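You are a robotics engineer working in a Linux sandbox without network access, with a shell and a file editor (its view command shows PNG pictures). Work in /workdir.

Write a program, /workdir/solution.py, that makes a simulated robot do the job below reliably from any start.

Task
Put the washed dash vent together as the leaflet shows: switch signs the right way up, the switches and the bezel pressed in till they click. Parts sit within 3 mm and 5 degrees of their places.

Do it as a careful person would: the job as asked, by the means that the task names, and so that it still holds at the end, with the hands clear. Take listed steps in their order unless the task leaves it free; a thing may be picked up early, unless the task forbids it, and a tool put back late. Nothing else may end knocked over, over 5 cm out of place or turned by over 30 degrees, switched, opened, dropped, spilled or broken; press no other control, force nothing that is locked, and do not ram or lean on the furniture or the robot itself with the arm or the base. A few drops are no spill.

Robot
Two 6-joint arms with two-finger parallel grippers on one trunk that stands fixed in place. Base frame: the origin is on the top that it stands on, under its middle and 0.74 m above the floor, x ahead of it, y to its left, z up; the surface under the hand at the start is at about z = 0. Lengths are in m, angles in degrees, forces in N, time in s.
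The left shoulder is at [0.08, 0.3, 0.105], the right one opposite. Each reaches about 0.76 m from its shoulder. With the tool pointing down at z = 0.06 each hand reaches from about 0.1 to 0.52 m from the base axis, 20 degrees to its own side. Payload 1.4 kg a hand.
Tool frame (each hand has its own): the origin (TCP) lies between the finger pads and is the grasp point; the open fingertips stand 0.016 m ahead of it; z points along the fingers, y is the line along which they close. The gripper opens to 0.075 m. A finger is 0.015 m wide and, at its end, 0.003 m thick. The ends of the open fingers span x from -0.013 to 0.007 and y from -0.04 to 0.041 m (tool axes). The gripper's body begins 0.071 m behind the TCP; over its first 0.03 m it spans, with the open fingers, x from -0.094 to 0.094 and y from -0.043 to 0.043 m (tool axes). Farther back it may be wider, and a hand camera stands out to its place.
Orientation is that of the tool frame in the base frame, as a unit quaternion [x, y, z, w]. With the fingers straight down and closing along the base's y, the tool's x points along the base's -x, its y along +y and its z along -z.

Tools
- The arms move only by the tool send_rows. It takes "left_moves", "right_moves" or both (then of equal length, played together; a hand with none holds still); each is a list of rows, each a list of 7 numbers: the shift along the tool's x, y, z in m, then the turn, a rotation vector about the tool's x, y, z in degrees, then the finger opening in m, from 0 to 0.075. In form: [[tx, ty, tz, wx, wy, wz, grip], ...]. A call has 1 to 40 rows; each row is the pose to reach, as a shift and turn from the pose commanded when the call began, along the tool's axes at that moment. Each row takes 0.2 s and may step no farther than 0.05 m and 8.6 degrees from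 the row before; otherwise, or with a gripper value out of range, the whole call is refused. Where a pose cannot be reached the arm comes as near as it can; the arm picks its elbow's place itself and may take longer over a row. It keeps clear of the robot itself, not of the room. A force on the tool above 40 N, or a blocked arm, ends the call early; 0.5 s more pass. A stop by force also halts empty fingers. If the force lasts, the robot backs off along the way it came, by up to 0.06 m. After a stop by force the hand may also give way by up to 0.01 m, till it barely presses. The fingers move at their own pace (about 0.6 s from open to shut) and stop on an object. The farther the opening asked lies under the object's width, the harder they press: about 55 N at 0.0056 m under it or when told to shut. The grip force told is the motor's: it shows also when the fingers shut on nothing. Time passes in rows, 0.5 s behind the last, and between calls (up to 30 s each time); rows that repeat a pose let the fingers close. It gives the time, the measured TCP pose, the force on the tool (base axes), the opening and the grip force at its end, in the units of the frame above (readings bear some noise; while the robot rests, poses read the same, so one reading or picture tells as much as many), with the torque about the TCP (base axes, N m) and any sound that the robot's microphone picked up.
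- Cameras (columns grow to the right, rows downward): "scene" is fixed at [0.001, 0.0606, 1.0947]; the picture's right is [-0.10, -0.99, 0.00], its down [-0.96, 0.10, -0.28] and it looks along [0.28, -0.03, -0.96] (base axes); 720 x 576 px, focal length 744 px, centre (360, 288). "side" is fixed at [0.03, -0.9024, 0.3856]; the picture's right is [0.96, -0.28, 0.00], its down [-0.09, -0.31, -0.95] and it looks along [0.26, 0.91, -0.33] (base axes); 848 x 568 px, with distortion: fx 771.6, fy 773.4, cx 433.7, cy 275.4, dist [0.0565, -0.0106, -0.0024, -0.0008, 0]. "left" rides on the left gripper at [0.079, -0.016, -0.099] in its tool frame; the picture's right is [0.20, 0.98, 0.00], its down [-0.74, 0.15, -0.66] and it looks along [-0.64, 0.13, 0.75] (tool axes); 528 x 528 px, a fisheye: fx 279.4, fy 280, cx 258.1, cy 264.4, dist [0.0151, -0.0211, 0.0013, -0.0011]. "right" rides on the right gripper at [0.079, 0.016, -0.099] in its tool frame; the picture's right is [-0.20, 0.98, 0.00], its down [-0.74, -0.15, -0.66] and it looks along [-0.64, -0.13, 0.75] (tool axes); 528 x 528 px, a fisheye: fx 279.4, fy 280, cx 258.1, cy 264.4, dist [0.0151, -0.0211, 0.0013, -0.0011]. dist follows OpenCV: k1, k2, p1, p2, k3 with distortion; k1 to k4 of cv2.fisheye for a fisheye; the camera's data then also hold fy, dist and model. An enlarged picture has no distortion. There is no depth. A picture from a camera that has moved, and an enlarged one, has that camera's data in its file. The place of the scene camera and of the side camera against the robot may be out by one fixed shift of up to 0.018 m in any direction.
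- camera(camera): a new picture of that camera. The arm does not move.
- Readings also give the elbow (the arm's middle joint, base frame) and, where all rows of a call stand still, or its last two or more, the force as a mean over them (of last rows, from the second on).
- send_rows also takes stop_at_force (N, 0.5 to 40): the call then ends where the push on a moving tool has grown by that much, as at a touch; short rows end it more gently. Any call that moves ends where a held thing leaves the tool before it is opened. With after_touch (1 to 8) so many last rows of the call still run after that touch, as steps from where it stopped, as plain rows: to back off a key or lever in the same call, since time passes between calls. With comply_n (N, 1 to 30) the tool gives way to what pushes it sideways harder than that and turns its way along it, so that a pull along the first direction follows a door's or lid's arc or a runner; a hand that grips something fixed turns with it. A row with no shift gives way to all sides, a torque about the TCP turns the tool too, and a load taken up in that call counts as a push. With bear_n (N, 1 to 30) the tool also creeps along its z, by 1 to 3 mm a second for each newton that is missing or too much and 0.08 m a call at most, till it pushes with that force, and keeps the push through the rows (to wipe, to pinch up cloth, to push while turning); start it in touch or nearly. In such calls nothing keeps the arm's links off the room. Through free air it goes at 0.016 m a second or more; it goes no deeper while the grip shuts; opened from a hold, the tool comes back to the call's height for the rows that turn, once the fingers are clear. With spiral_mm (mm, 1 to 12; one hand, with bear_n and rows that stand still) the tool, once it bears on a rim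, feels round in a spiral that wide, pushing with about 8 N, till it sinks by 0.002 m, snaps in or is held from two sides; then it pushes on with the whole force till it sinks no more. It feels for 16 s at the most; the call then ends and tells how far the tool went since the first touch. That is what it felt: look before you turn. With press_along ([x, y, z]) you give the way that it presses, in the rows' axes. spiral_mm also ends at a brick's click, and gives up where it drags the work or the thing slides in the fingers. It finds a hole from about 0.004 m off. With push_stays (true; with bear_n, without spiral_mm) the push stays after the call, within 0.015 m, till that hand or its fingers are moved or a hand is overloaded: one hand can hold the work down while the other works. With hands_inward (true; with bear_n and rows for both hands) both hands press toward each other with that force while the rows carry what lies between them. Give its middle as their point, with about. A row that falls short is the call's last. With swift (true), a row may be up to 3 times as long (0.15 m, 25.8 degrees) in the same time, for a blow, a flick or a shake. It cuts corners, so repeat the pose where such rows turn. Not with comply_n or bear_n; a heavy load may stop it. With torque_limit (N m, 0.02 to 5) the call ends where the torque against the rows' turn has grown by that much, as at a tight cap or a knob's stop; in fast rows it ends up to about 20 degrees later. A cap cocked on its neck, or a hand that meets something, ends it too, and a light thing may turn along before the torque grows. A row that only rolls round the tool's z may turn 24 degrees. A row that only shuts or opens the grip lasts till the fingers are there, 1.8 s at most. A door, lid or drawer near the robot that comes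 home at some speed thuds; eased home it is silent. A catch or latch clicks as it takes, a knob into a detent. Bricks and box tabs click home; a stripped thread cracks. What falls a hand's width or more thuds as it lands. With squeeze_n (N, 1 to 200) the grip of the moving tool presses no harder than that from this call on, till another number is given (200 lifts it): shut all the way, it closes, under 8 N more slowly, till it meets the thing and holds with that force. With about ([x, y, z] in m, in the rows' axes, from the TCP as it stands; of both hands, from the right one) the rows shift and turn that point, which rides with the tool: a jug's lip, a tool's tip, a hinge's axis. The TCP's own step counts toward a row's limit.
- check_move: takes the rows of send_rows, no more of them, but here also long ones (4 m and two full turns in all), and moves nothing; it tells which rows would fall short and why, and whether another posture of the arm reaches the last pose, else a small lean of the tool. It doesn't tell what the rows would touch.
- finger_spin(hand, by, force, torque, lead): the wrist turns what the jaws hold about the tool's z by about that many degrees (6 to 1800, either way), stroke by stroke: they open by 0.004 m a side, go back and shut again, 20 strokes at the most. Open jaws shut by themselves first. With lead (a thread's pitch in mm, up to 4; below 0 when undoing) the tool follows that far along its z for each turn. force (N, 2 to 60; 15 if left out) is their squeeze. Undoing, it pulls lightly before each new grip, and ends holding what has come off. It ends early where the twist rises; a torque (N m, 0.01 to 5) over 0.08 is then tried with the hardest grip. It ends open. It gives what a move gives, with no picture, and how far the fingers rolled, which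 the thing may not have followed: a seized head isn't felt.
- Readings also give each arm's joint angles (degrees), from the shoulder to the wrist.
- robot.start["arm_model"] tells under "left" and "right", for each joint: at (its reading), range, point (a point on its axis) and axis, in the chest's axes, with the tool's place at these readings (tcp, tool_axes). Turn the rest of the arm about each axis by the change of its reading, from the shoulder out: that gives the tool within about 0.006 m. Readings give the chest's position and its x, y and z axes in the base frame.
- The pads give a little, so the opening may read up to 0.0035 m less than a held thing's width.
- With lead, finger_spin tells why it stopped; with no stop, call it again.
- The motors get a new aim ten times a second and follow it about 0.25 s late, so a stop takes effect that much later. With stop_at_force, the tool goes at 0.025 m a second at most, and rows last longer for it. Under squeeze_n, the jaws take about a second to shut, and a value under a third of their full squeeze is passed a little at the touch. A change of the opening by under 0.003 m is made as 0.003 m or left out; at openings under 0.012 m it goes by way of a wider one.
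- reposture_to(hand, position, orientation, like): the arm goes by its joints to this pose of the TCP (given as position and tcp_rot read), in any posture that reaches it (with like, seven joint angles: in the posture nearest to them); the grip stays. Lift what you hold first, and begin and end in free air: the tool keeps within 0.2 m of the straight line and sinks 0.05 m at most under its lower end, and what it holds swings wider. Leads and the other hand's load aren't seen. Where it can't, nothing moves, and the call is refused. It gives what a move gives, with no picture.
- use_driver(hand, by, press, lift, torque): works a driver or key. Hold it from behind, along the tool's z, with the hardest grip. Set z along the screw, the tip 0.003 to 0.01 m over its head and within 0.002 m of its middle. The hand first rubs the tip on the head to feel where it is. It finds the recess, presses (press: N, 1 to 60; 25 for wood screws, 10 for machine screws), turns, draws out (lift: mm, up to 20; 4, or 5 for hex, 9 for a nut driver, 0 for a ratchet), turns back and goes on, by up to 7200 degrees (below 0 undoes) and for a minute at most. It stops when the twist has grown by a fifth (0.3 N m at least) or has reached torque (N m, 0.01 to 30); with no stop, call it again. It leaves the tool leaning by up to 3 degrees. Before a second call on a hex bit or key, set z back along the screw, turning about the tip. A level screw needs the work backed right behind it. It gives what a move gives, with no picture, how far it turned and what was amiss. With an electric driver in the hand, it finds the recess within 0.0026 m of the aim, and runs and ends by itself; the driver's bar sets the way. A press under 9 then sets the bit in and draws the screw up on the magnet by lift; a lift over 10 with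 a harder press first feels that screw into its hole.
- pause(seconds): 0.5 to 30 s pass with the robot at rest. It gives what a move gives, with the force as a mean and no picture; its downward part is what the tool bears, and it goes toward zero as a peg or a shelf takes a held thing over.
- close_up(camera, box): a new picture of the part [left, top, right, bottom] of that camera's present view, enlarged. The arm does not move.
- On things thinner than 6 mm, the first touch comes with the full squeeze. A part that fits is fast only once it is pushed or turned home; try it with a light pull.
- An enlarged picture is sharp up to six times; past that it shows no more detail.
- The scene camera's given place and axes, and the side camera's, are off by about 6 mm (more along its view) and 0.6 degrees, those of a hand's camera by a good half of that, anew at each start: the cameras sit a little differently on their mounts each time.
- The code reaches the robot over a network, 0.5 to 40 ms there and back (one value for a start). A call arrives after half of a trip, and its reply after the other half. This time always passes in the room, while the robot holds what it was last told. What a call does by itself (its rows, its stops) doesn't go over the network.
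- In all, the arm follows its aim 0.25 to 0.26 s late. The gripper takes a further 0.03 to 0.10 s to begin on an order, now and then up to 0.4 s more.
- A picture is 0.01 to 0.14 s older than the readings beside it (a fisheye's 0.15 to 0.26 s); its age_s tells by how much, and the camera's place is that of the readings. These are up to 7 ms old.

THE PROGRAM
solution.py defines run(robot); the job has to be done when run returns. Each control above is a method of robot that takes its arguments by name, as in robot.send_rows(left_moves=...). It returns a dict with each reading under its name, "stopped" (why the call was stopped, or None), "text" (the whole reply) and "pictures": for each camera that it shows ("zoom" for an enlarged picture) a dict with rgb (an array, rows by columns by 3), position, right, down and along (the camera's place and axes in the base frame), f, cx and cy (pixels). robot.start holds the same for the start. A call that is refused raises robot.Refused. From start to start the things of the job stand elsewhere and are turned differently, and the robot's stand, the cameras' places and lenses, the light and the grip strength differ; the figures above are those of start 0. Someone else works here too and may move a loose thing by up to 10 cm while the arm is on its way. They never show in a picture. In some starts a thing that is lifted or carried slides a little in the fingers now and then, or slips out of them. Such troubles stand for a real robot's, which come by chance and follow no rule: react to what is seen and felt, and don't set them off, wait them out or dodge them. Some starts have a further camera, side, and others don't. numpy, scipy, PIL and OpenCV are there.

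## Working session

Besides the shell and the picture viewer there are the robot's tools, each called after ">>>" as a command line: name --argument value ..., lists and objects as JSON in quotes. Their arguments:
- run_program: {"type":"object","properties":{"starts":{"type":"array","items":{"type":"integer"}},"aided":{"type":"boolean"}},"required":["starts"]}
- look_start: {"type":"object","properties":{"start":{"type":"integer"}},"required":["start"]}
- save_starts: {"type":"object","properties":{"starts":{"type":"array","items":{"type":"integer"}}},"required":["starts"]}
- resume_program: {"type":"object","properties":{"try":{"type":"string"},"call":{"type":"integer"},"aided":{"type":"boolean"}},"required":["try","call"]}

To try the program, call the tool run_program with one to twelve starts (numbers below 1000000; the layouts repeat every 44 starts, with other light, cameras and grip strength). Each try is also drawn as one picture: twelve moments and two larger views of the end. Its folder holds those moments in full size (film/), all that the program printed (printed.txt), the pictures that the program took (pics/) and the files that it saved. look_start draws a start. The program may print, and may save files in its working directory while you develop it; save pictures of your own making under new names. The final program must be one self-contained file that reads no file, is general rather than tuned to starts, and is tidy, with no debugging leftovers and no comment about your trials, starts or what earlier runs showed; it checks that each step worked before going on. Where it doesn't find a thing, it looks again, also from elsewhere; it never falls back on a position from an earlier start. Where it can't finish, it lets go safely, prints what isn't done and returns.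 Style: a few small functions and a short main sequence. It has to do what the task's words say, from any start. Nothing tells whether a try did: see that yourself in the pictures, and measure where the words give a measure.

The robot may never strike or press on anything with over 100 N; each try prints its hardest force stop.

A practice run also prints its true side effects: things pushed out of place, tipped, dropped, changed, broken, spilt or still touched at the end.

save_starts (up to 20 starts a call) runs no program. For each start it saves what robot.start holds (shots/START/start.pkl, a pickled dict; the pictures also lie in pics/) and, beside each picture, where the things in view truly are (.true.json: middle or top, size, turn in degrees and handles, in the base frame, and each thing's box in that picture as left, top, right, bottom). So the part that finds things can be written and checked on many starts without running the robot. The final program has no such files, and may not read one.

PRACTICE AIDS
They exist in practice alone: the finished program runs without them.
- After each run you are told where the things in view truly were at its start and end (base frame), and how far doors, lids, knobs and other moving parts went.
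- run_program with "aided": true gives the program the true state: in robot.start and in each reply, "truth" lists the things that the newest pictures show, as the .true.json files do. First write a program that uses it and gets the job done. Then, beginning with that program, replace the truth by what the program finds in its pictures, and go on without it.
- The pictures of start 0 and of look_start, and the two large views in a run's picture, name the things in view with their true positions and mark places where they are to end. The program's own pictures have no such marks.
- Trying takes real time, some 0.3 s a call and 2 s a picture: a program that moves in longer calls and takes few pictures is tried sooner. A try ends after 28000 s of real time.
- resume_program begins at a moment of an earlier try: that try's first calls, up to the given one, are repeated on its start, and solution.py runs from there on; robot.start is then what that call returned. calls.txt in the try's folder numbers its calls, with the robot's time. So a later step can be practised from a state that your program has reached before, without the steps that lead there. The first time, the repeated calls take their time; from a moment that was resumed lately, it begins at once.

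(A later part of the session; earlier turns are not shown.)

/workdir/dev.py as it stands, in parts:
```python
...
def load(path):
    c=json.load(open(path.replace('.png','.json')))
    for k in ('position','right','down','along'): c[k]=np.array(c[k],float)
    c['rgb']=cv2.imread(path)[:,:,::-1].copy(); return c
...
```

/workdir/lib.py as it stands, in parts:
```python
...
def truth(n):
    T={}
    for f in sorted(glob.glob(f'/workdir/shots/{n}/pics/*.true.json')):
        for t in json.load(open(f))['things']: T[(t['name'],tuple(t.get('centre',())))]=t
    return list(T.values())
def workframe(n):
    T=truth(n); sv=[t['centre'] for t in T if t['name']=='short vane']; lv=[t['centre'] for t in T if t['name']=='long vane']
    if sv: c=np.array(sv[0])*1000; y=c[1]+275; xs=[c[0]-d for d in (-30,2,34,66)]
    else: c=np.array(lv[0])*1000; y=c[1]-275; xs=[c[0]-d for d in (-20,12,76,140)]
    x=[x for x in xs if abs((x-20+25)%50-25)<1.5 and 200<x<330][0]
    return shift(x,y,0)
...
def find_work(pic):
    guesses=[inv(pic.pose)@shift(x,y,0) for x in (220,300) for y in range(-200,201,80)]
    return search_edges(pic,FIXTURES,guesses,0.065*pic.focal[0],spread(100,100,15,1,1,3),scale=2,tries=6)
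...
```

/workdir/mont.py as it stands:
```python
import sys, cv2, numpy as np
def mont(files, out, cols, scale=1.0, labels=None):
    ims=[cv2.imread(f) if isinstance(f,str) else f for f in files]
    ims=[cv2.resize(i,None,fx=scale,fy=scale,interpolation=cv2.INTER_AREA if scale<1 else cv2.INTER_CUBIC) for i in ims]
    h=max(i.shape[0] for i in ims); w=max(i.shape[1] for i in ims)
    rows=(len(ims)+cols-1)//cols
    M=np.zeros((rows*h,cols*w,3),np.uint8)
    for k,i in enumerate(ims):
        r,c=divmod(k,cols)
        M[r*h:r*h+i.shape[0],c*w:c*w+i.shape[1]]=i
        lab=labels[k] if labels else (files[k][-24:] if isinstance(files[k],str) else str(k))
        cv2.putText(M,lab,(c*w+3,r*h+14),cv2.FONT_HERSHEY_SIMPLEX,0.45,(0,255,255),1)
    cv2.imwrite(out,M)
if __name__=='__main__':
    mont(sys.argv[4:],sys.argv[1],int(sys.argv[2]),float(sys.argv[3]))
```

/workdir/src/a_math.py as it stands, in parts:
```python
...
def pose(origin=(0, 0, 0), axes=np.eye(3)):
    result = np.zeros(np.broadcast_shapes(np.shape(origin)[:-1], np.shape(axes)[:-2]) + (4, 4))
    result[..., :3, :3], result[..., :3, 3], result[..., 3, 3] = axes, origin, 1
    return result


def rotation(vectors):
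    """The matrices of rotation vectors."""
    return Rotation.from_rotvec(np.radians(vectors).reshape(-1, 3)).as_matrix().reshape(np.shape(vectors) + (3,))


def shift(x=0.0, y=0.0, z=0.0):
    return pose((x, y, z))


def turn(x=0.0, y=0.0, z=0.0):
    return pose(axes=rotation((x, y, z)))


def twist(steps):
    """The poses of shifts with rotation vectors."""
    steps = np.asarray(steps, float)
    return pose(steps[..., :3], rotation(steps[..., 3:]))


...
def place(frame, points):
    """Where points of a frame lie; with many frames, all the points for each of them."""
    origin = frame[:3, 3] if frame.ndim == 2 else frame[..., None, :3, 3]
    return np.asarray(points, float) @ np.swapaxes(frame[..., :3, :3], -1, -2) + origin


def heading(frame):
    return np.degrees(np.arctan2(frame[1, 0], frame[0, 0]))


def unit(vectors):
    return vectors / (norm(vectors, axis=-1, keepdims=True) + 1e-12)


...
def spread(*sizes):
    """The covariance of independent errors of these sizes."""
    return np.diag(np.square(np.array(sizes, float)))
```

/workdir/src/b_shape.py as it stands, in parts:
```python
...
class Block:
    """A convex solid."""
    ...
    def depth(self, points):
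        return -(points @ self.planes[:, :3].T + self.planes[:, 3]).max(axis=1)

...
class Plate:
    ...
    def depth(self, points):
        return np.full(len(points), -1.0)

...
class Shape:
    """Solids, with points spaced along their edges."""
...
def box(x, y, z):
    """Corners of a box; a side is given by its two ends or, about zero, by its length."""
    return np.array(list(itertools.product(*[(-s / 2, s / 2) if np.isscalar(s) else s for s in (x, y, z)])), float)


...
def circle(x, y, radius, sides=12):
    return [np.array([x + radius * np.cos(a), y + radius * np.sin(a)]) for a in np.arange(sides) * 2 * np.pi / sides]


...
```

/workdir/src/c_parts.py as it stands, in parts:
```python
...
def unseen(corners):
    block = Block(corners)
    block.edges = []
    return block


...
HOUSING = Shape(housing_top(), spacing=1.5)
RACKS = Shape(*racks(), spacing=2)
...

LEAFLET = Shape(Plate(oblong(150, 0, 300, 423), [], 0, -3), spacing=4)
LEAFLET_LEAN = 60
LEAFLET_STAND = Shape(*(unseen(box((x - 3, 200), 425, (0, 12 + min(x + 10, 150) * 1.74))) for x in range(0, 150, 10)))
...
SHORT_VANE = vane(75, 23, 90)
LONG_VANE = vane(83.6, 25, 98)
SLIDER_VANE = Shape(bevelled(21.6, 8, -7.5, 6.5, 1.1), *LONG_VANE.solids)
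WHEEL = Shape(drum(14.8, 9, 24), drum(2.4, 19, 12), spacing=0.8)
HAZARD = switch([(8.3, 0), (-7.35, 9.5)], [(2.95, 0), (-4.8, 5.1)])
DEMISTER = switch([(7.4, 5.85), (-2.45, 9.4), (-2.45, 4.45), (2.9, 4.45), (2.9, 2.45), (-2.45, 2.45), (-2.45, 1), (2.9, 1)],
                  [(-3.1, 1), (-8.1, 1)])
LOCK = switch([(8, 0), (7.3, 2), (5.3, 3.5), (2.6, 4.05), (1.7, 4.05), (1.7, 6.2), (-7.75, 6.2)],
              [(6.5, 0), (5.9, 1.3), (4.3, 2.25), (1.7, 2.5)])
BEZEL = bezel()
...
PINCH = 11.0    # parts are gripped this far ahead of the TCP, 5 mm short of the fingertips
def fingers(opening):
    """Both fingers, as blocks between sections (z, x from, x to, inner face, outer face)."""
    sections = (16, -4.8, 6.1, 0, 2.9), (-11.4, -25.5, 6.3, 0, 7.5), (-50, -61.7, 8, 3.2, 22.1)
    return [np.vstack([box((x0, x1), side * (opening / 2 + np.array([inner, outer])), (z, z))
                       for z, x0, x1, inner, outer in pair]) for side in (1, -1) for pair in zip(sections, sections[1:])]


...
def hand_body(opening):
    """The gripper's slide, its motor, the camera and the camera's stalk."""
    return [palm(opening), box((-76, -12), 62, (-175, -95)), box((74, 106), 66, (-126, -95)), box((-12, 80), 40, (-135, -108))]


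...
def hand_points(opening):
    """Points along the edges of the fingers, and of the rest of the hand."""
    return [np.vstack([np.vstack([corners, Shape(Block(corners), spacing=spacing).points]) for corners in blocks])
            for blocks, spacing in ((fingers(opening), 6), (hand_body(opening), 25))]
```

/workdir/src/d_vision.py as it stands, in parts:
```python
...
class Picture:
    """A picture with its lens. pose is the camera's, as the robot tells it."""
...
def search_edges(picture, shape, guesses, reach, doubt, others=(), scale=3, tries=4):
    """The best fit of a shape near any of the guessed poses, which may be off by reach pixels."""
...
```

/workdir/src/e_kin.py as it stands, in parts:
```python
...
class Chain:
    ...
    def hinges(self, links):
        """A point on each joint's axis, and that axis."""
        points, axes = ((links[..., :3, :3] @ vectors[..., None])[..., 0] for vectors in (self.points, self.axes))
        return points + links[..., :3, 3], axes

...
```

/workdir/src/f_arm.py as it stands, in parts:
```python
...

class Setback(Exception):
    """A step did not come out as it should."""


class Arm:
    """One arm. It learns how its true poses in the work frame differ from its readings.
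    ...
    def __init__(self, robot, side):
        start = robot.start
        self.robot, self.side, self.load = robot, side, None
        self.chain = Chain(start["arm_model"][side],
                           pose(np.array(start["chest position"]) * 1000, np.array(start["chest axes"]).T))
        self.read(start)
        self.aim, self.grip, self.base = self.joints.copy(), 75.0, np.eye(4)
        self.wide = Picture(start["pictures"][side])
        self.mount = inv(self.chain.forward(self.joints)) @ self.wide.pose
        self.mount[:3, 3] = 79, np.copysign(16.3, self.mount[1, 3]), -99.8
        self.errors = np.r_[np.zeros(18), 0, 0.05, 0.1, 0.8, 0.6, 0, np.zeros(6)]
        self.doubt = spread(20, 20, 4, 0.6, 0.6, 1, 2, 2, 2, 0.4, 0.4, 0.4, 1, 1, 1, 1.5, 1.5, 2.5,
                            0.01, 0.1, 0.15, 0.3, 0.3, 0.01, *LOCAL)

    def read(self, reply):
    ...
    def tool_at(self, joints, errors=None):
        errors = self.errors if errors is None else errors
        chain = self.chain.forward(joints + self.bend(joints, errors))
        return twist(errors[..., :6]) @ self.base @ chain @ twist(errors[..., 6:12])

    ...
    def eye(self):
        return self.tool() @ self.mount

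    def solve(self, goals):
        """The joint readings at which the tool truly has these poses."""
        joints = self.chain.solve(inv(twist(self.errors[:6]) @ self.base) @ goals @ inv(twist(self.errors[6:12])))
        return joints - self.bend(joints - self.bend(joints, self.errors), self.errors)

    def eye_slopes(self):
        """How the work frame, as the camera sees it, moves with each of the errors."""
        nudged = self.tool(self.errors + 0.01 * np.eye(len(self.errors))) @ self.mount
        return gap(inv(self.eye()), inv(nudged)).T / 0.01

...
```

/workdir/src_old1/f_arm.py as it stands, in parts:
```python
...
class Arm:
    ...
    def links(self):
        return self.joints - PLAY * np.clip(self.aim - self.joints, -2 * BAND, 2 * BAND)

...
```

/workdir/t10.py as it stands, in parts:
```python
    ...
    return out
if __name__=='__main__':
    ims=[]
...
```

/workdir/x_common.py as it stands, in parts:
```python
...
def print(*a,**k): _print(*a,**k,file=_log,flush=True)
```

View /workdir/v/a.png

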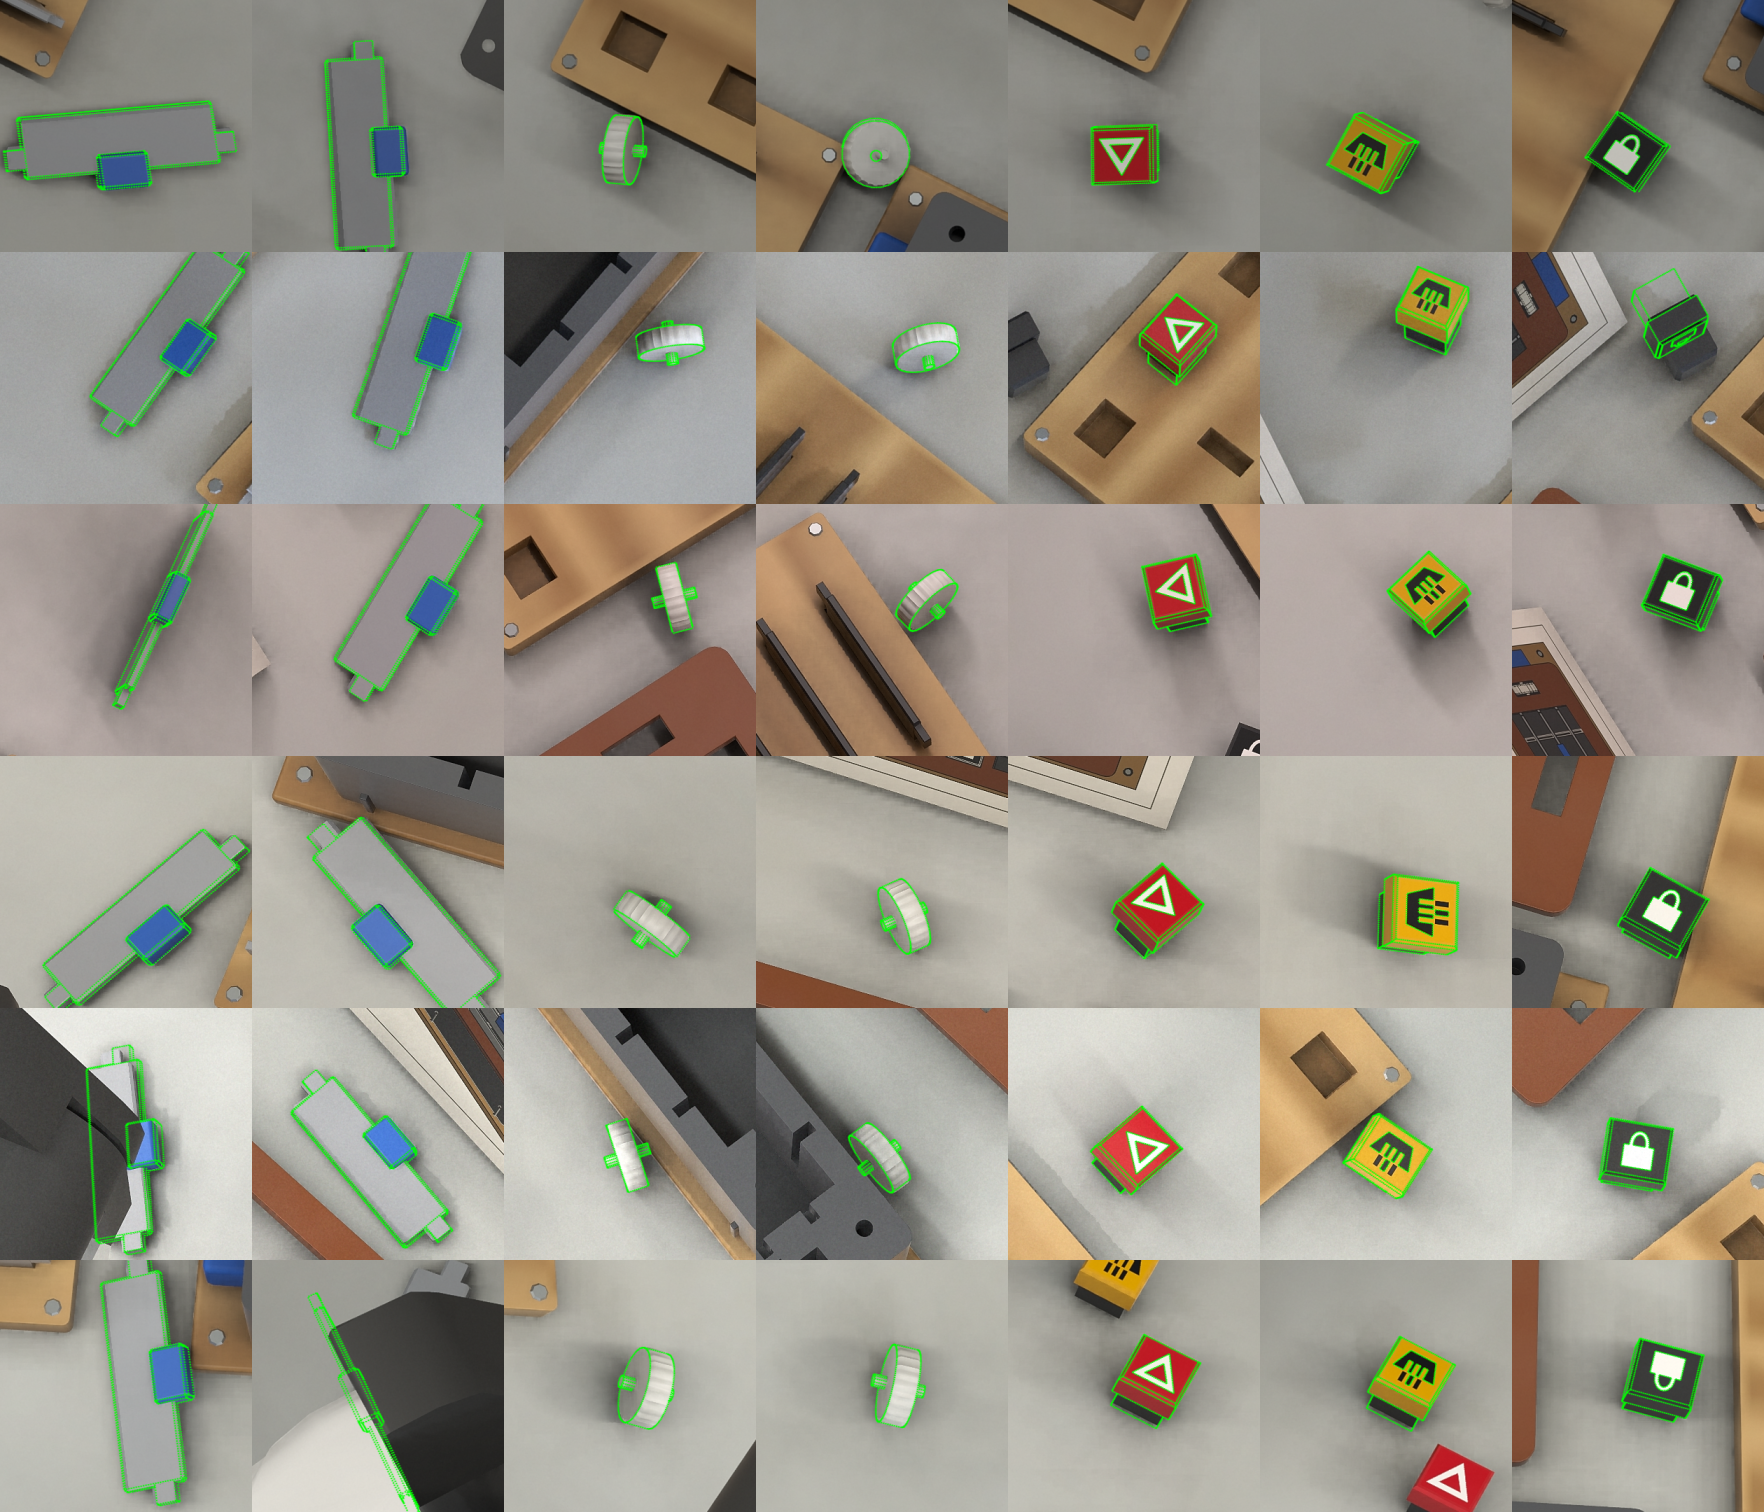

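```bash
cd /workdir; python - <<'E'
s=open('src/c_parts.py').read()
s=s.replace("""LEAFLET = Shape(""","""WALL = Shape(unseen(box((500, 540), 1800, (0, 1000))))
TRUNK = Shape(*(unseen([(x, y, z) for x, y in circle(0, at, radius) for z in (0, top)]) for at, radius, top in ((0, 52, 50), (0, 40, 110))),
              unseen(box((-300, 12), 44, (0, 1000))), *(unseen(box((10, 110), (at - 50, at + 50), (0, 150))) for at in (300, -300)),
              *(unseen(box((24, 96), (at - 100, at + 100), (0, 2))) for at in (300, -300)))
LEAFLET = Shape(""",1)
s+='''

# ---------------------------------------------------------------- the kinds of parts

GRIP = np.dtype([("pose", float, (4, 4)), ("width", float), ("price", float), ("seats", bool)])
FROM_ABOVE, ALL_ROUND = range(-50, 51, 10), range(0, 360, 10)
FROM_BOTH_FACES = [*range(-40, 41, 10), *range(140, 221, 10)]


def grips(at, across, width, pitches, short=0.0, price=0.0, seats=False):
    """Poses of the tool that close along a part's axis, on a point or that far short of it. Some can seat the part."""
    axis = {"x": turn(z=90), "y": np.eye(4), "z": turn(x=90)}[across]
    return np.array([(shift(*at) @ axis @ turn(y=180 + pitch) @ turn(z=flip) @ shift(z=-PINCH - short), width, price, seats)
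                     for pitch in pitches for flip in (0, 180)], GRIP)


def resting(shape, tilt):
    """The pose of a shape that lies on the table, so tilted, with its middle over the origin."""
    corners = place(tilt, shape.corners)
    return shift(*-(corners.max(axis=0) + corners.min(axis=0))[:2] / 2, -corners[:, 2].min()) @ tilt


class Kind:
    """What is known of a kind of part.

    tint bounds its first solid's colour against the table's: brightness, red over green, green over blue.
    tilts are the ways it can lie, homes its places in the racks, and twins the turns that leave it as it is.
    """

    def __init__(self, name, shape, tint, tilts, homes, twins, *grip_sets):
        self.name, self.shape, self.tint, self.homes = name, shape, np.array(tint), homes
        self.rests, self.twins = np.array([resting(shape, tilt) for tilt in tilts]), np.array(twins)
        self.grips = np.concatenate(grip_sets)


def vane_kind(name, shape, tint, lying, homes, height, *grip_sets):
    edge_grips = [grips((x, 0, -height / 2), "z", height, FROM_BOTH_FACES, 3, 0.5) for x in (-28, 28)]
    end_grips = [grips((x, 0, -5.5), "y", 4, FROM_ABOVE, price=1.5) for x in (-28, 28)]
    return Kind(name, shape, tint, [turn(x=lying), turn()], homes, EITHER_WAY, *grip_sets, *edge_grips, *end_grips)


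def switch_kind(name, shape, tint, pocket):
    tilts = [turn(), turn(x=76), turn(x=-76), turn(y=76), turn(y=-76), turn(x=180)]
    return Kind(name, shape, tint, tilts, [shift(165, pocket, 30)], [turn()],
                grips((0, 0, -4.5), "y", 26, FROM_ABOVE, seats=True), grips((0, 0, -5.5), "y", 26, range(60, 301, 10)),
                grips((0, 0, -5.5), "x", 24, ALL_ROUND), grips((0, 0, -22), "x", 17.2, range(130, 231, 10), price=0.5))


EITHER_WAY = [turn(), turn(z=180)]
DARK, PALE = ((-1.9, -0.12, -0.14), (-0.6, 0.12, 0.1)), ((-0.5, -0.07, -0.1), (0.6, 0.07, 0.07))
BLADE_GRIPS = grips((0, 0, -5.5), "y", 4, FROM_ABOVE, seats=True)
SHORT = vane_kind("short vane", SHORT_VANE, DARK, 90, [shift(x, -275, 27) @ turn(z=90) for x in (-30, 2, 34, 66)], 23, BLADE_GRIPS)
LONG = vane_kind("long vane", LONG_VANE, PALE, 90, [shift(x, 275, 29) @ turn(z=90) for x in (-20, 12, 76, 140)], 25, BLADE_GRIPS)
SLIDER = vane_kind("slider vane", SLIDER_VANE, ((-1.1, -0.7, -0.9), (0.1, -0.12, -0.25)), 83,
                   [shift(x, 275, 29) @ turn(z=90) for x in (44, 108)], 25,
                   grips((0, 0, 0), "y", 8, FROM_ABOVE, seats=True), grips((0, 0, -9.25), "z", 31.5, FROM_BOTH_FACES, 2, 1))
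THUMBWHEEL = Kind("thumbwheel", WHEEL, PALE, [turn(), turn(x=62)], [shift(115, y, 19) for y in (-300, -250)],
                  [turn(y=roll) @ way for roll in ALL_ROUND for way in EITHER_WAY],
                  grips((0, 0, 0), "y", 9, ALL_ROUND, 9.5, seats=True), grips((0, 0, 0), "x", 29.6, ALL_ROUND, price=1))
HAZARD_SWITCH = switch_kind("hazard switch", HAZARD, ((-1.5, 0.75, -0.4), (-0.1, 1.9, 0.08)), -275)
DEMISTER_SWITCH = switch_kind("demister switch", DEMISTER, ((-1.1, 0.1, 0.66), (0, 0.42, 2.4)), -327)
LOCK_SWITCH = switch_kind("lock switch", LOCK, DARK, -223)
FRONT = Kind("bezel", BEZEL, ((-1.3, 0.3, 0), (-0.1, 0.8, 0.45)), [turn()], [], EITHER_WAY,
             grips((0, 0, 0), "y", 46, range(-40, 41, 10), seats=True))


class Part:
    """A part, and where it was last seen."""

    def __init__(self, kind, frame):
        self.kind, self.shape, self.frame, self.seated = kind, kind.shape, frame, False
'''
open('src/c_parts.py','w').write(s)
s=open('src/f_arm.py').read()
s=s.replace('''    def eye_slopes(self):''','''    def stand(self):
        """The base's pose in the work frame."""
        return twist(self.errors[:6]) @ self.base

    def balls(self, joints):
        """Centres of balls that cover the arm and its hand, of the sizes in BALLS."""
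        shoulder, elbow, bend, wrist = np.moveaxis(self.chain.hinges(self.chain.links(joints))[0][..., 1:5, :], -2, 0)
        motor = (self.chain.links(joints)[..., 3, :, :] @ np.r_[self.chain.points[4] - (45, 0, 0), 1])[..., :3]
        bones = np.stack([*np.linspace(shoulder, elbow, 4), *np.linspace(elbow, bend, 4)[1:], wrist, motor], axis=-2)
        hand = place(self.tool_at(joints), [(-45, 0, -125), (-40, 0, -65), (-10, 0, -10), (40, 0, -120), (90, 0, -110)])
        return np.concatenate([place(self.stand(), bones), hand], axis=-2)

    def eye_slopes(self):''',1).replace("inv(twist(self.errors[:6]) @ self.base) @ goals","inv(self.stand()) @ goals")
s=s.replace('''

class Setback''','''BALLS = np.array([55, 45, 45, 60, 40, 40, 45, 40, 45, 45, 75, 35, 25, 35])


class Setback''',1)
s=s.replace("self.robot, self.side, self.load = robot, side, None","self.robot, self.side, self.load, self.hold = robot, side, None, None")
open('src/f_arm.py','w').write(s)
E
cat > src/g_ground.py <<'E'

# ---------------------------------------------------------------- keeping clear

MARGIN = 14     # a hand on its way stays this far from everything
PARKED = np.array([-140, 30, 60, 60, 90, 0.0])


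class Ground:
    """The height of what stands on the table, in cells of 1 mm."""

    LOW, SIZE = np.array([-450, -900]), np.array([1000, 1800])

    def __init__(self, items):
        self.heights, self.widened = np.zeros(self.SIZE[::-1], np.int16), {}
        solids = [(solid, frame, place(frame, solid.corners)) for shape, frame in items for solid in shape.solids]
        for solid, frame, corners in sorted(solids, key=lambda item: item[2][:, 2].max()):
            rings = [self.cell(place(frame, ring)) for ring in solid.rings] or [cv2.convexHull(self.cell(corners))]
            cv2.fillPoly(self.heights, rings, int(round(corners[:, 2].max())))

    def cell(self, points):
        return np.clip(np.round(points[..., :2] - self.LOW), 0, self.SIZE - 1).astype(np.int32)

    def clearance(self, points, beside):
        """How far each set of points is above all that is within that many mm beside it."""
        if beside not in self.widened:
            disc = cv2.getStructuringElement(cv2.MORPH_ELLIPSE if beside < 15 else cv2.MORPH_RECT, (2 * beside + 1,) * 2)
            self.widened[beside] = cv2.dilate(self.heights, disc)
        column, row = np.moveaxis(self.cell(points), -1, 0)
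        return (points[..., 2] - self.widened[beside][row, column]).min(axis=-1)


def arm_clear(arm, ground, joints):
    """Whether the forearm and the wrist keep off the ground."""
    return ground.clearance(arm.balls(joints)[..., 4:9, :], 50) > 50


def apart(balls, other_balls):
    """How far two arms are from each other."""
    return (norm(balls[..., :, None, :] - other_balls[..., None, :, :], axis=-1) - BALLS - BALLS[:, None]).min(axis=(-1, -2))


def bulk(arm):
    """Points of the hand and of what it holds, in the tool's frame."""
    carried = [place(arm.hold["pose"], arm.load.shape.points[::4])] if arm.load else []
    return np.vstack(hand_points(round(max(arm.opening, arm.grip))) + carried)


def route(arm, other, ground, goal):
    """The shortest free way to a posture, by way of raised postures at either end."""
    points, other_balls = bulk(arm), other.balls(other.joints)

    def free(start, end):
        joints = np.linspace(start, end, int(np.abs(end - start).max() / 1.5) + 2)
        return (arm.chain.room(joints).min() > 0 and ground.clearance(place(arm.tool_at(joints), points), MARGIN).min() > MARGIN - 2
                and arm_clear(arm, ground, joints).all() and apart(arm.balls(joints), other_balls).min() > 0)

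    def raised(joints):
        lifted = arm.solve(pose([(0, 0, z) for z in (25, 50, 90, 140)]) @ arm.tool_at(joints))
        leaned = joints + np.outer((6, 12, 20, 30), (0, -1, 0, 0, 0, 0))
        folded = np.array([(joints[0] - swing, -15, 85, pitch, 90, joints[5]) for swing in (0, 30) for pitch in (40, 70)])
        stops = [[stop] for stop in (*lifted, *leaned, *folded) if free(joints, stop)]
        return [[]] + stops + [way + [stop] for way in stops[:3] for stop in folded if free(way[0], stop)]

    if free(arm.joints, goal):
        return [goal]
    ways = [([arm.joints] + first, last[::-1] + [goal]) for first, last in itertools.product(raised(arm.joints), raised(goal))]
    for first, last in sorted(ways, key=lambda way: norm(np.diff(way[0] + way[1], axis=0), axis=1).sum()):
        if free(first[-1], last[0]):
            return [stop for stop in first[1:] + last for _ in range(2)][:-1]
    raise Setback(f"the {arm.side} arm finds no free way")
E
sed -i 's/place(arm.hold\["pose"\], arm.load/place(inv(arm.hold["pose"]), arm.load/' src/g_ground.py
cat > src/h_plan.py <<'E'

# ---------------------------------------------------------------- choosing grips

SLACK = 6       # how far each finger stands off a part before it closes
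SET_DOWN, HAND_OVER = 4.0, 4.0      # what those detours cost


def strain(arm, joints):
    """What a posture costs: more near the joints' ends and with the arm stretched."""
    room = arm.chain.room(joints)
    return np.where(room > 3, np.maximum(1.5 - room / 12, 0) ** 2 + np.maximum(2 - joints[..., 2] / 25, 0) ** 2, np.inf)


def levelled(tools):
    """The tools, turned about their pinch so that the fingers are side by side; and by how much."""
    tilts = np.degrees(np.arcsin(tools[:, 2, 1]))
    pinches = tools[:, :3, 3] + PINCH * tools[:, :3, 2]
    axes = rotation(unit(np.cross((0, 0, 1), tools[:, :3, 1])) * tilts[:, None]) @ tools[:, :3, :3]
    return pose(pinches - PINCH * axes[:, :, 2], axes), tilts


def stances(arm, ground, shape, frames, grips):
    """For parts at these poses, each with its grip: the cost, the tool's pose, and how high above it the way is free."""
    tools, tilts = levelled(frames @ grips["pose"])
    costs = strain(arm, arm.solve(tools)) + (tilts / 12) ** 2 + 2.5 * (1 + tools[:, 2, 2]) + grips["price"]
    lifts = np.zeros(len(tools))
    for width in np.unique(grips["width"]):
        rows = np.flatnonzero(np.isfinite(costs) & (grips["width"] == width))
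        for some in np.array_split(rows, len(rows) // 500 + 1):
            tips, body = (place(tools[some], points) for points in hand_points(round(width + 2 * SLACK)))
            rise, part = np.maximum(-ground.clearance(tips, 2), 0), place(frames[some], shape.corners)
            tools[some, 2, 3] += rise
            costs[some] += np.where((rise < 4.5) & (ground.clearance(body, 7) + rise > 7), rise / 4, np.inf)
            costs[some] += 1.5 * (ground.clearance(tips, 5) + rise < -3) + (ground.clearance(body, MARGIN) < MARGIN)
            lifts[some] = MARGIN + 4 - np.min([ground.clearance(points, MARGIN + 3) for points in (tips, body, part)]
                                              + [tips[..., 2].min(axis=1) - part[..., 2].max(axis=1)], axis=0)
    rows = np.flatnonzero(np.isfinite(costs))
    if len(rows):
        above = arm.solve(pose(np.outer(lifts[rows], (0, 0, 1))) @ tools[rows])
        costs[rows] += np.where(arm_clear(arm, ground, arm.solve(tools[rows])), strain(arm, above) + lifts[rows] / 60, np.inf)
    return costs, tools, lifts


def efforts(arms, ground, shape, frames, grips):
    """What it costs to take up or put down a part: by arm, pose of the part, and grip."""
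    axes = frames[:, None, 2, :3, None] * grips["pose"][None, :, :3, :3]
    stations, ways = np.nonzero((axes[..., 2].sum(axis=-1) < -0.5) & (abs(axes[..., 1].sum(axis=-1)) < 0.45))
    costs = np.full((2, len(frames), len(grips)), np.inf)
    for number, arm in enumerate(arms if len(ways) else ()):
        costs[number, stations, ways] = stances(arm, ground, shape, frames[stations], grips[ways])[0]
    return costs


def free_spots(arms, ground, size):
    """A few places where the table is bare, within good reach of both arms or of one."""
    grid = np.array([(x, y, 0.0) for x in range(-200, 200, 15) for y in range(-540, 541, 15)])
    grid = grid[(ground.clearance(grid[:, None], size) >= 0) & (place(inv(arms[0].base), grid)[:, 0] > 90)]
    off = [abs(norm(grid - place(arm.stand(), arm.chain.points[0] * (1, 1, 0)), axis=1) - 300) for arm in arms]
    spots = []
    for costs in (np.maximum(*off), np.maximum(*off), *(one + 0.1 * two for one, two in (off, off[::-1]))):
        spots += [spot for spot in grid[np.argsort(costs)] if all(norm(spot - other) > 70 for other in spots)][:1]
    return spots


def table_poses(arms, ground, kind):
    """Poses in which a part can be put down for a new grip."""
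    size = int(norm(kind.shape.corners[:, :2], axis=1).max()) + 18
    rests = kind.rests if kind.name.endswith("switch") else kind.rests[:1]
    if kind.name.endswith("vane"):
        rests = rests @ kind.twins
    return np.array([shift(*spot) @ turn(z=yaw) @ rest for spot in free_spots(arms, ground, size)
                     for yaw in range(0, 360, 20) for rest in rests]).reshape(-1, 4, 4)


@functools.cache
def swept_hand(width):
    """The solids that a hand sweeps as it comes up to a part and closes on it."""
    wide = width + 2 * SLACK
    swept = [np.vstack(pair) for pair in zip(fingers(width), fingers(wide))] + hand_body(wide)
    return [Block(np.vstack([corners, corners - (0, 0, 60)])) for corners in swept]


def hands_fit(one, two):
    """Whether two hands can hold a part at once by these grips."""
    for first, second in ((one, two), (two, one)):
        tips, body = (place(inv(first["pose"]) @ second["pose"], points) for points in hand_points(round(second["width"] + 2 * SLACK)))
        for number, block in enumerate(swept_hand(first["width"])):
            if block.depth(tips).max() > (-4 if number < 4 else -10) or block.depth(body).max() > -10:
                return False
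    return True


def air_efforts(arms, ground, grips):
    """Poses of a part in the air between the arms, and what they cost by arm, pose and grip."""
    middle = place(arms[0].stand(), (290, 0, 190))
    frames = pose(middle, Rotation.random(400, random_state=1).as_matrix())
    costs = np.full((2, len(frames), len(grips)), np.inf)
    for number, arm in enumerate(arms):
        tools = frames[:, None] @ grips["pose"]
        rows = (tools[..., 1, 2] * np.sign(arm.chain.points[0, 1]) < -0.25) & (tools[..., 2, 2] < 0.2) & (tools[..., 0, 2] > -0.3)
        joints = arm.solve(tools[rows])
        clear = arm_clear(arm, ground, joints) & (ground.clearance(place(tools[rows], np.vstack(hand_body(40))), 50) > 30)
        behind = strain(arm, arm.solve(tools[rows] @ shift(z=-90)))
        costs[number][rows] = np.where(clear, strain(arm, joints) + behind + np.maximum(tools[rows][:, 2, 2] + 0.5, 0), np.inf)
    return frames, costs + grips["price"]


class Step:
    """Which arm is to hold a part by which grip, and what comes next: "seat", "table" or "hand" at a pose."""

    def __init__(self, arm, grip, action, frame, next_grip=None):
        self.arm, self.grip, self.action, self.frame, self.next_grip = arm, grip, action, frame, next_grip


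def plan(arms, ground, part, grips, starts, goals):
    """The first step of the cheapest way to one of the goal poses; starts is the cost of each arm's first grip."""
    direct = efforts(arms, ground, part.shape, goals, grips) + np.where(grips["seats"], 0, np.inf)
    ahead = direct.min(axis=1)
    if (starts + ahead).min() < starts.min() + ahead.min() + SET_DOWN:
        side, way = np.unravel_index((starts + ahead).argmin(), starts.shape)
        return Step(arms[side], grips[way], "seat", goals[direct[side, :, way].argmin()])
    spots = table_poses(arms, ground, part.kind)
    table, (places, air) = efforts(arms, ground, part.shape, spots, grips), air_efforts(arms, ground, grips)
    meet = np.array([(air[0, :, way, None] + air[1]).min(axis=0) for way in range(len(grips))])
    meet[np.isfinite(meet) & ~fitting_pairs(part.kind, grips, np.isfinite(meet))] = np.inf
    for _ in range(4):
        by_table = table + (table + ahead[:, None]).min(axis=(0, 2))[:, None] + SET_DOWN
        by_hand = np.array([meet + ahead[1], meet.T + ahead[0]]) + HAND_OVER
        options = np.array([direct.min(axis=1), by_table.min(axis=1, initial=np.inf), by_hand.min(axis=2)])
        ahead = options.min(axis=0)
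    action, side, way = np.unravel_index((options + starts).argmin(), options.shape)
    note("plan", part.kind.name, "cost %.1f" % (options + starts).min(), "first %.1f" % starts[side, way])
    if np.isinf(options[action, side, way] + starts[side, way]):
        raise Setback(f"no grip gets the {part.kind.name} to its place")
    if action == 0:
        return Step(arms[side], grips[way], "seat", goals[direct[side, :, way].argmin()])
    if action == 1:
        return Step(arms[side], grips[way], "table", spots[by_table[side, :, way].argmin()])
    taken = by_hand[side, way].argmin()
    return Step(arms[side], grips[way], "hand", places[(air[side, :, way] + air[1 - side, :, taken]).argmin()], grips[taken])


def fitting_pairs(kind, grips, wanted):
    """For the wanted pairs of grips, whether two hands can use them at once."""
    fits = np.zeros(wanted.shape, bool)
    known = kind.__dict__.setdefault("pairs", {})
    for one, two in zip(*np.nonzero(np.triu(wanted | wanted.T))):
        if (one, two) not in known or two >= len(kind.grips):
            known[one, two] = hands_fit(grips[one], grips[two])
        fits[one, two] = fits[two, one] = known[one, two]
    return fits
E
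cat >> lib.py <<'E'
def note(*a): pass
KINDS={'short vane':SHORT,'long vane':LONG,'slider vane':SLIDER,'vent thumbwheel':THUMBWHEEL,'hazard switch':HAZARD_SWITCH,'demister switch':DEMISTER_SWITCH,'lock switch':LOCK_SWITCH,'vent bezel':FRONT}
class Fake:
    def __init__(s,n): s.start=pickle.load(open(f'/workdir/shots/{n}/start.pkl','rb'))
E
cat > t22.py <<'E'
from lib import *
import lib
def true_parts(n):
    W=workframe(n); out=[]
    for t in truth(n):
        if 'centre' not in t or t['name'] not in KINDS: continue
        k=KINDS[t['name']]; c=place(inv(W),np.array(t['centre'])*1000); tilt=t['tilt']
        yaw=t['yaw']+(90 if 'switch' in k.name or k is FRONT else 0)
        if k is THUMBWHEEL and tilt not in(62,): tilt=0
        T=turn(z=yaw)@turn(x=tilt if tilt<90 or k is not SLIDER else 83); cs=k.shape.corners; mid=(cs.max(0)+cs.min(0))/2
        F=shift(*c)@T@shift(*-mid); low=place(F,cs)[:,2].min()
        if low<1.5: F=shift(z=-low)@F
        out.append(Part(k,F))
    return out
def leaflet(n):
    p=Picture(Fake(n).start['pictures']['scene']); F=find_work(p).frame
    f=search_edges(p,LEAFLET,[F@shift(260,y,2)@turn(z=a)@turn(y=-60) for y in (-30,90) for a in range(-16,17,4)],60,spread(50,80,50,10,5,10),scale=2,tries=6)
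    P=inv(F)@f.frame; return shift(*P[:2,3])@turn(z=heading(P))
def seats(k):
    if k is SHORT: return [shift(0,y,80) for y in (86,48,-48,-86)]
    if k is SLIDER: return [shift(0,y,80)@turn(z=90) for y in (67,-67)]
    if k is LONG: return [shift(x,y,80)@turn(z=90) for y in (67,-67) for x in (23,-23)]
    if k is THUMBWHEEL: return [shift(0,y,66) for y in (131,-131)]
    if k is FRONT: return [shift(z=76)]
    return [shift({HAZARD_SWITCH:27,DEMISTER_SWITCH:0,LOCK_SWITCH:-27}[k],0,84)]
if __name__=='__main__':
  for n in map(int,sys.argv[1:]):
    r=Fake(n); arms=[Arm(r,s) for s in ('left','right')]; W=workframe(n)
    for a in arms: a.base=inv(W); a.joints=PARKED.copy(); a.aim=PARKED.copy()
    parts=true_parts(n); fixed=[(HOUSING,np.eye(4)),(RACKS,np.eye(4)),(Shape(unseen(box(116,340,(0,7))),unseen(box(50,(147,168),(0,27))),unseen(box(50,(-168,-147),(0,27)))),np.eye(4)),(WALL,np.eye(4)),(TRUNK,inv(W)),(LEAFLET_STAND,leaflet(n))]
    out='%2d '%n; t0=time.time()
    for k in (SHORT,SLIDER,LONG,THUMBWHEEL,HAZARD_SWITCH,DEMISTER_SWITCH,LOCK_SWITCH,FRONT):
        for part,seat in zip([p for p in parts if p.kind is k],seats(k)):
            g=Ground(fixed+[(p.shape,p.frame) for p in parts if p is not part]); s=k.name[:2]+':'; holder=None
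            try:
                for it in range(6):
                    if holder is None: starts=efforts(arms,g,k.shape,part.frame[None],k.grips)[:,0]
                    st=plan(arms,g,part,k.grips,starts,seat@k.twins)
                    if holder is None:
                        c,T,l=stances(st.arm,g,k.shape,part.frame[None],np.array([st.grip])); s+='%s%.0f'%(st.arm.side[0].upper(),c[0])
                        st.arm.grip=st.arm.opening=st.grip['width']+12
                        q=st.arm.solve(shift(z=l[0])@T[0]); route(st.arm,arms[1-arms.index(st.arm)],Ground(fixed+[(p.shape,p.frame) for p in parts]),q)
                    if st.action=='seat': s+='>%.0f'%stances(st.arm,g,k.shape,st.frame[None],np.array([st.grip]))[0][0]; break
                    if st.action=='table': s+='t'; part.frame=st.frame; holder=None
                    else:
                        s+='h'; holder=1-arms.index(st.arm); starts=np.full((2,len(k.grips)),np.inf); starts[holder,[i for i,x in enumerate(k.grips) if x==st.next_grip][0]]=0
            except Setback as e: s+='!!'+str(e)[:22]
            part.frame=shift(z=-37 if k is SHORT else -12 if 'vane' in k.name else -4)@seat; out+=s+' '
    print(out,'%.0fs'%(time.time()-t0),flush=True)
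E
python t22.py 0 12 14
```

```text
 0 sh:R1>1 sh:R1>1 sh:R1>1 sh:R1>1 sl:R1h>1 sl:L2h>1 lo:L1>1 lo:L1>1 lo:L1>1 lo:L1>1 th:L1>1 th:!!no grip gets the thumb ha:R1tR1>1 de:R1>3 lo:R1>1 be:L0>1  15s
12 sh:L1>1 sh:L1>1 sh:L1>1 sh:R1>1 sl:L1h>1 sl:L3h>1 lo:L1>1 lo:L1>1 lo:L1>1 lo:L1>1 th:L2>1 th:L4>1 ha:R1>1 de:R1>1 lo:R1>1 be:L0>1  5s
14 sh:R1>1 sh:R1>1 sh:R1>1 sh:R0>1 sl:L1h>1 sl:R1h>1 lo:L1>1 lo:L1>1 lo:L1>1 lo:L1>1 th:R2>1 th:R0>1 ha:R1>1 de:R1tL1>1 lo:R1tR0>1 be:R0>1  11s
```

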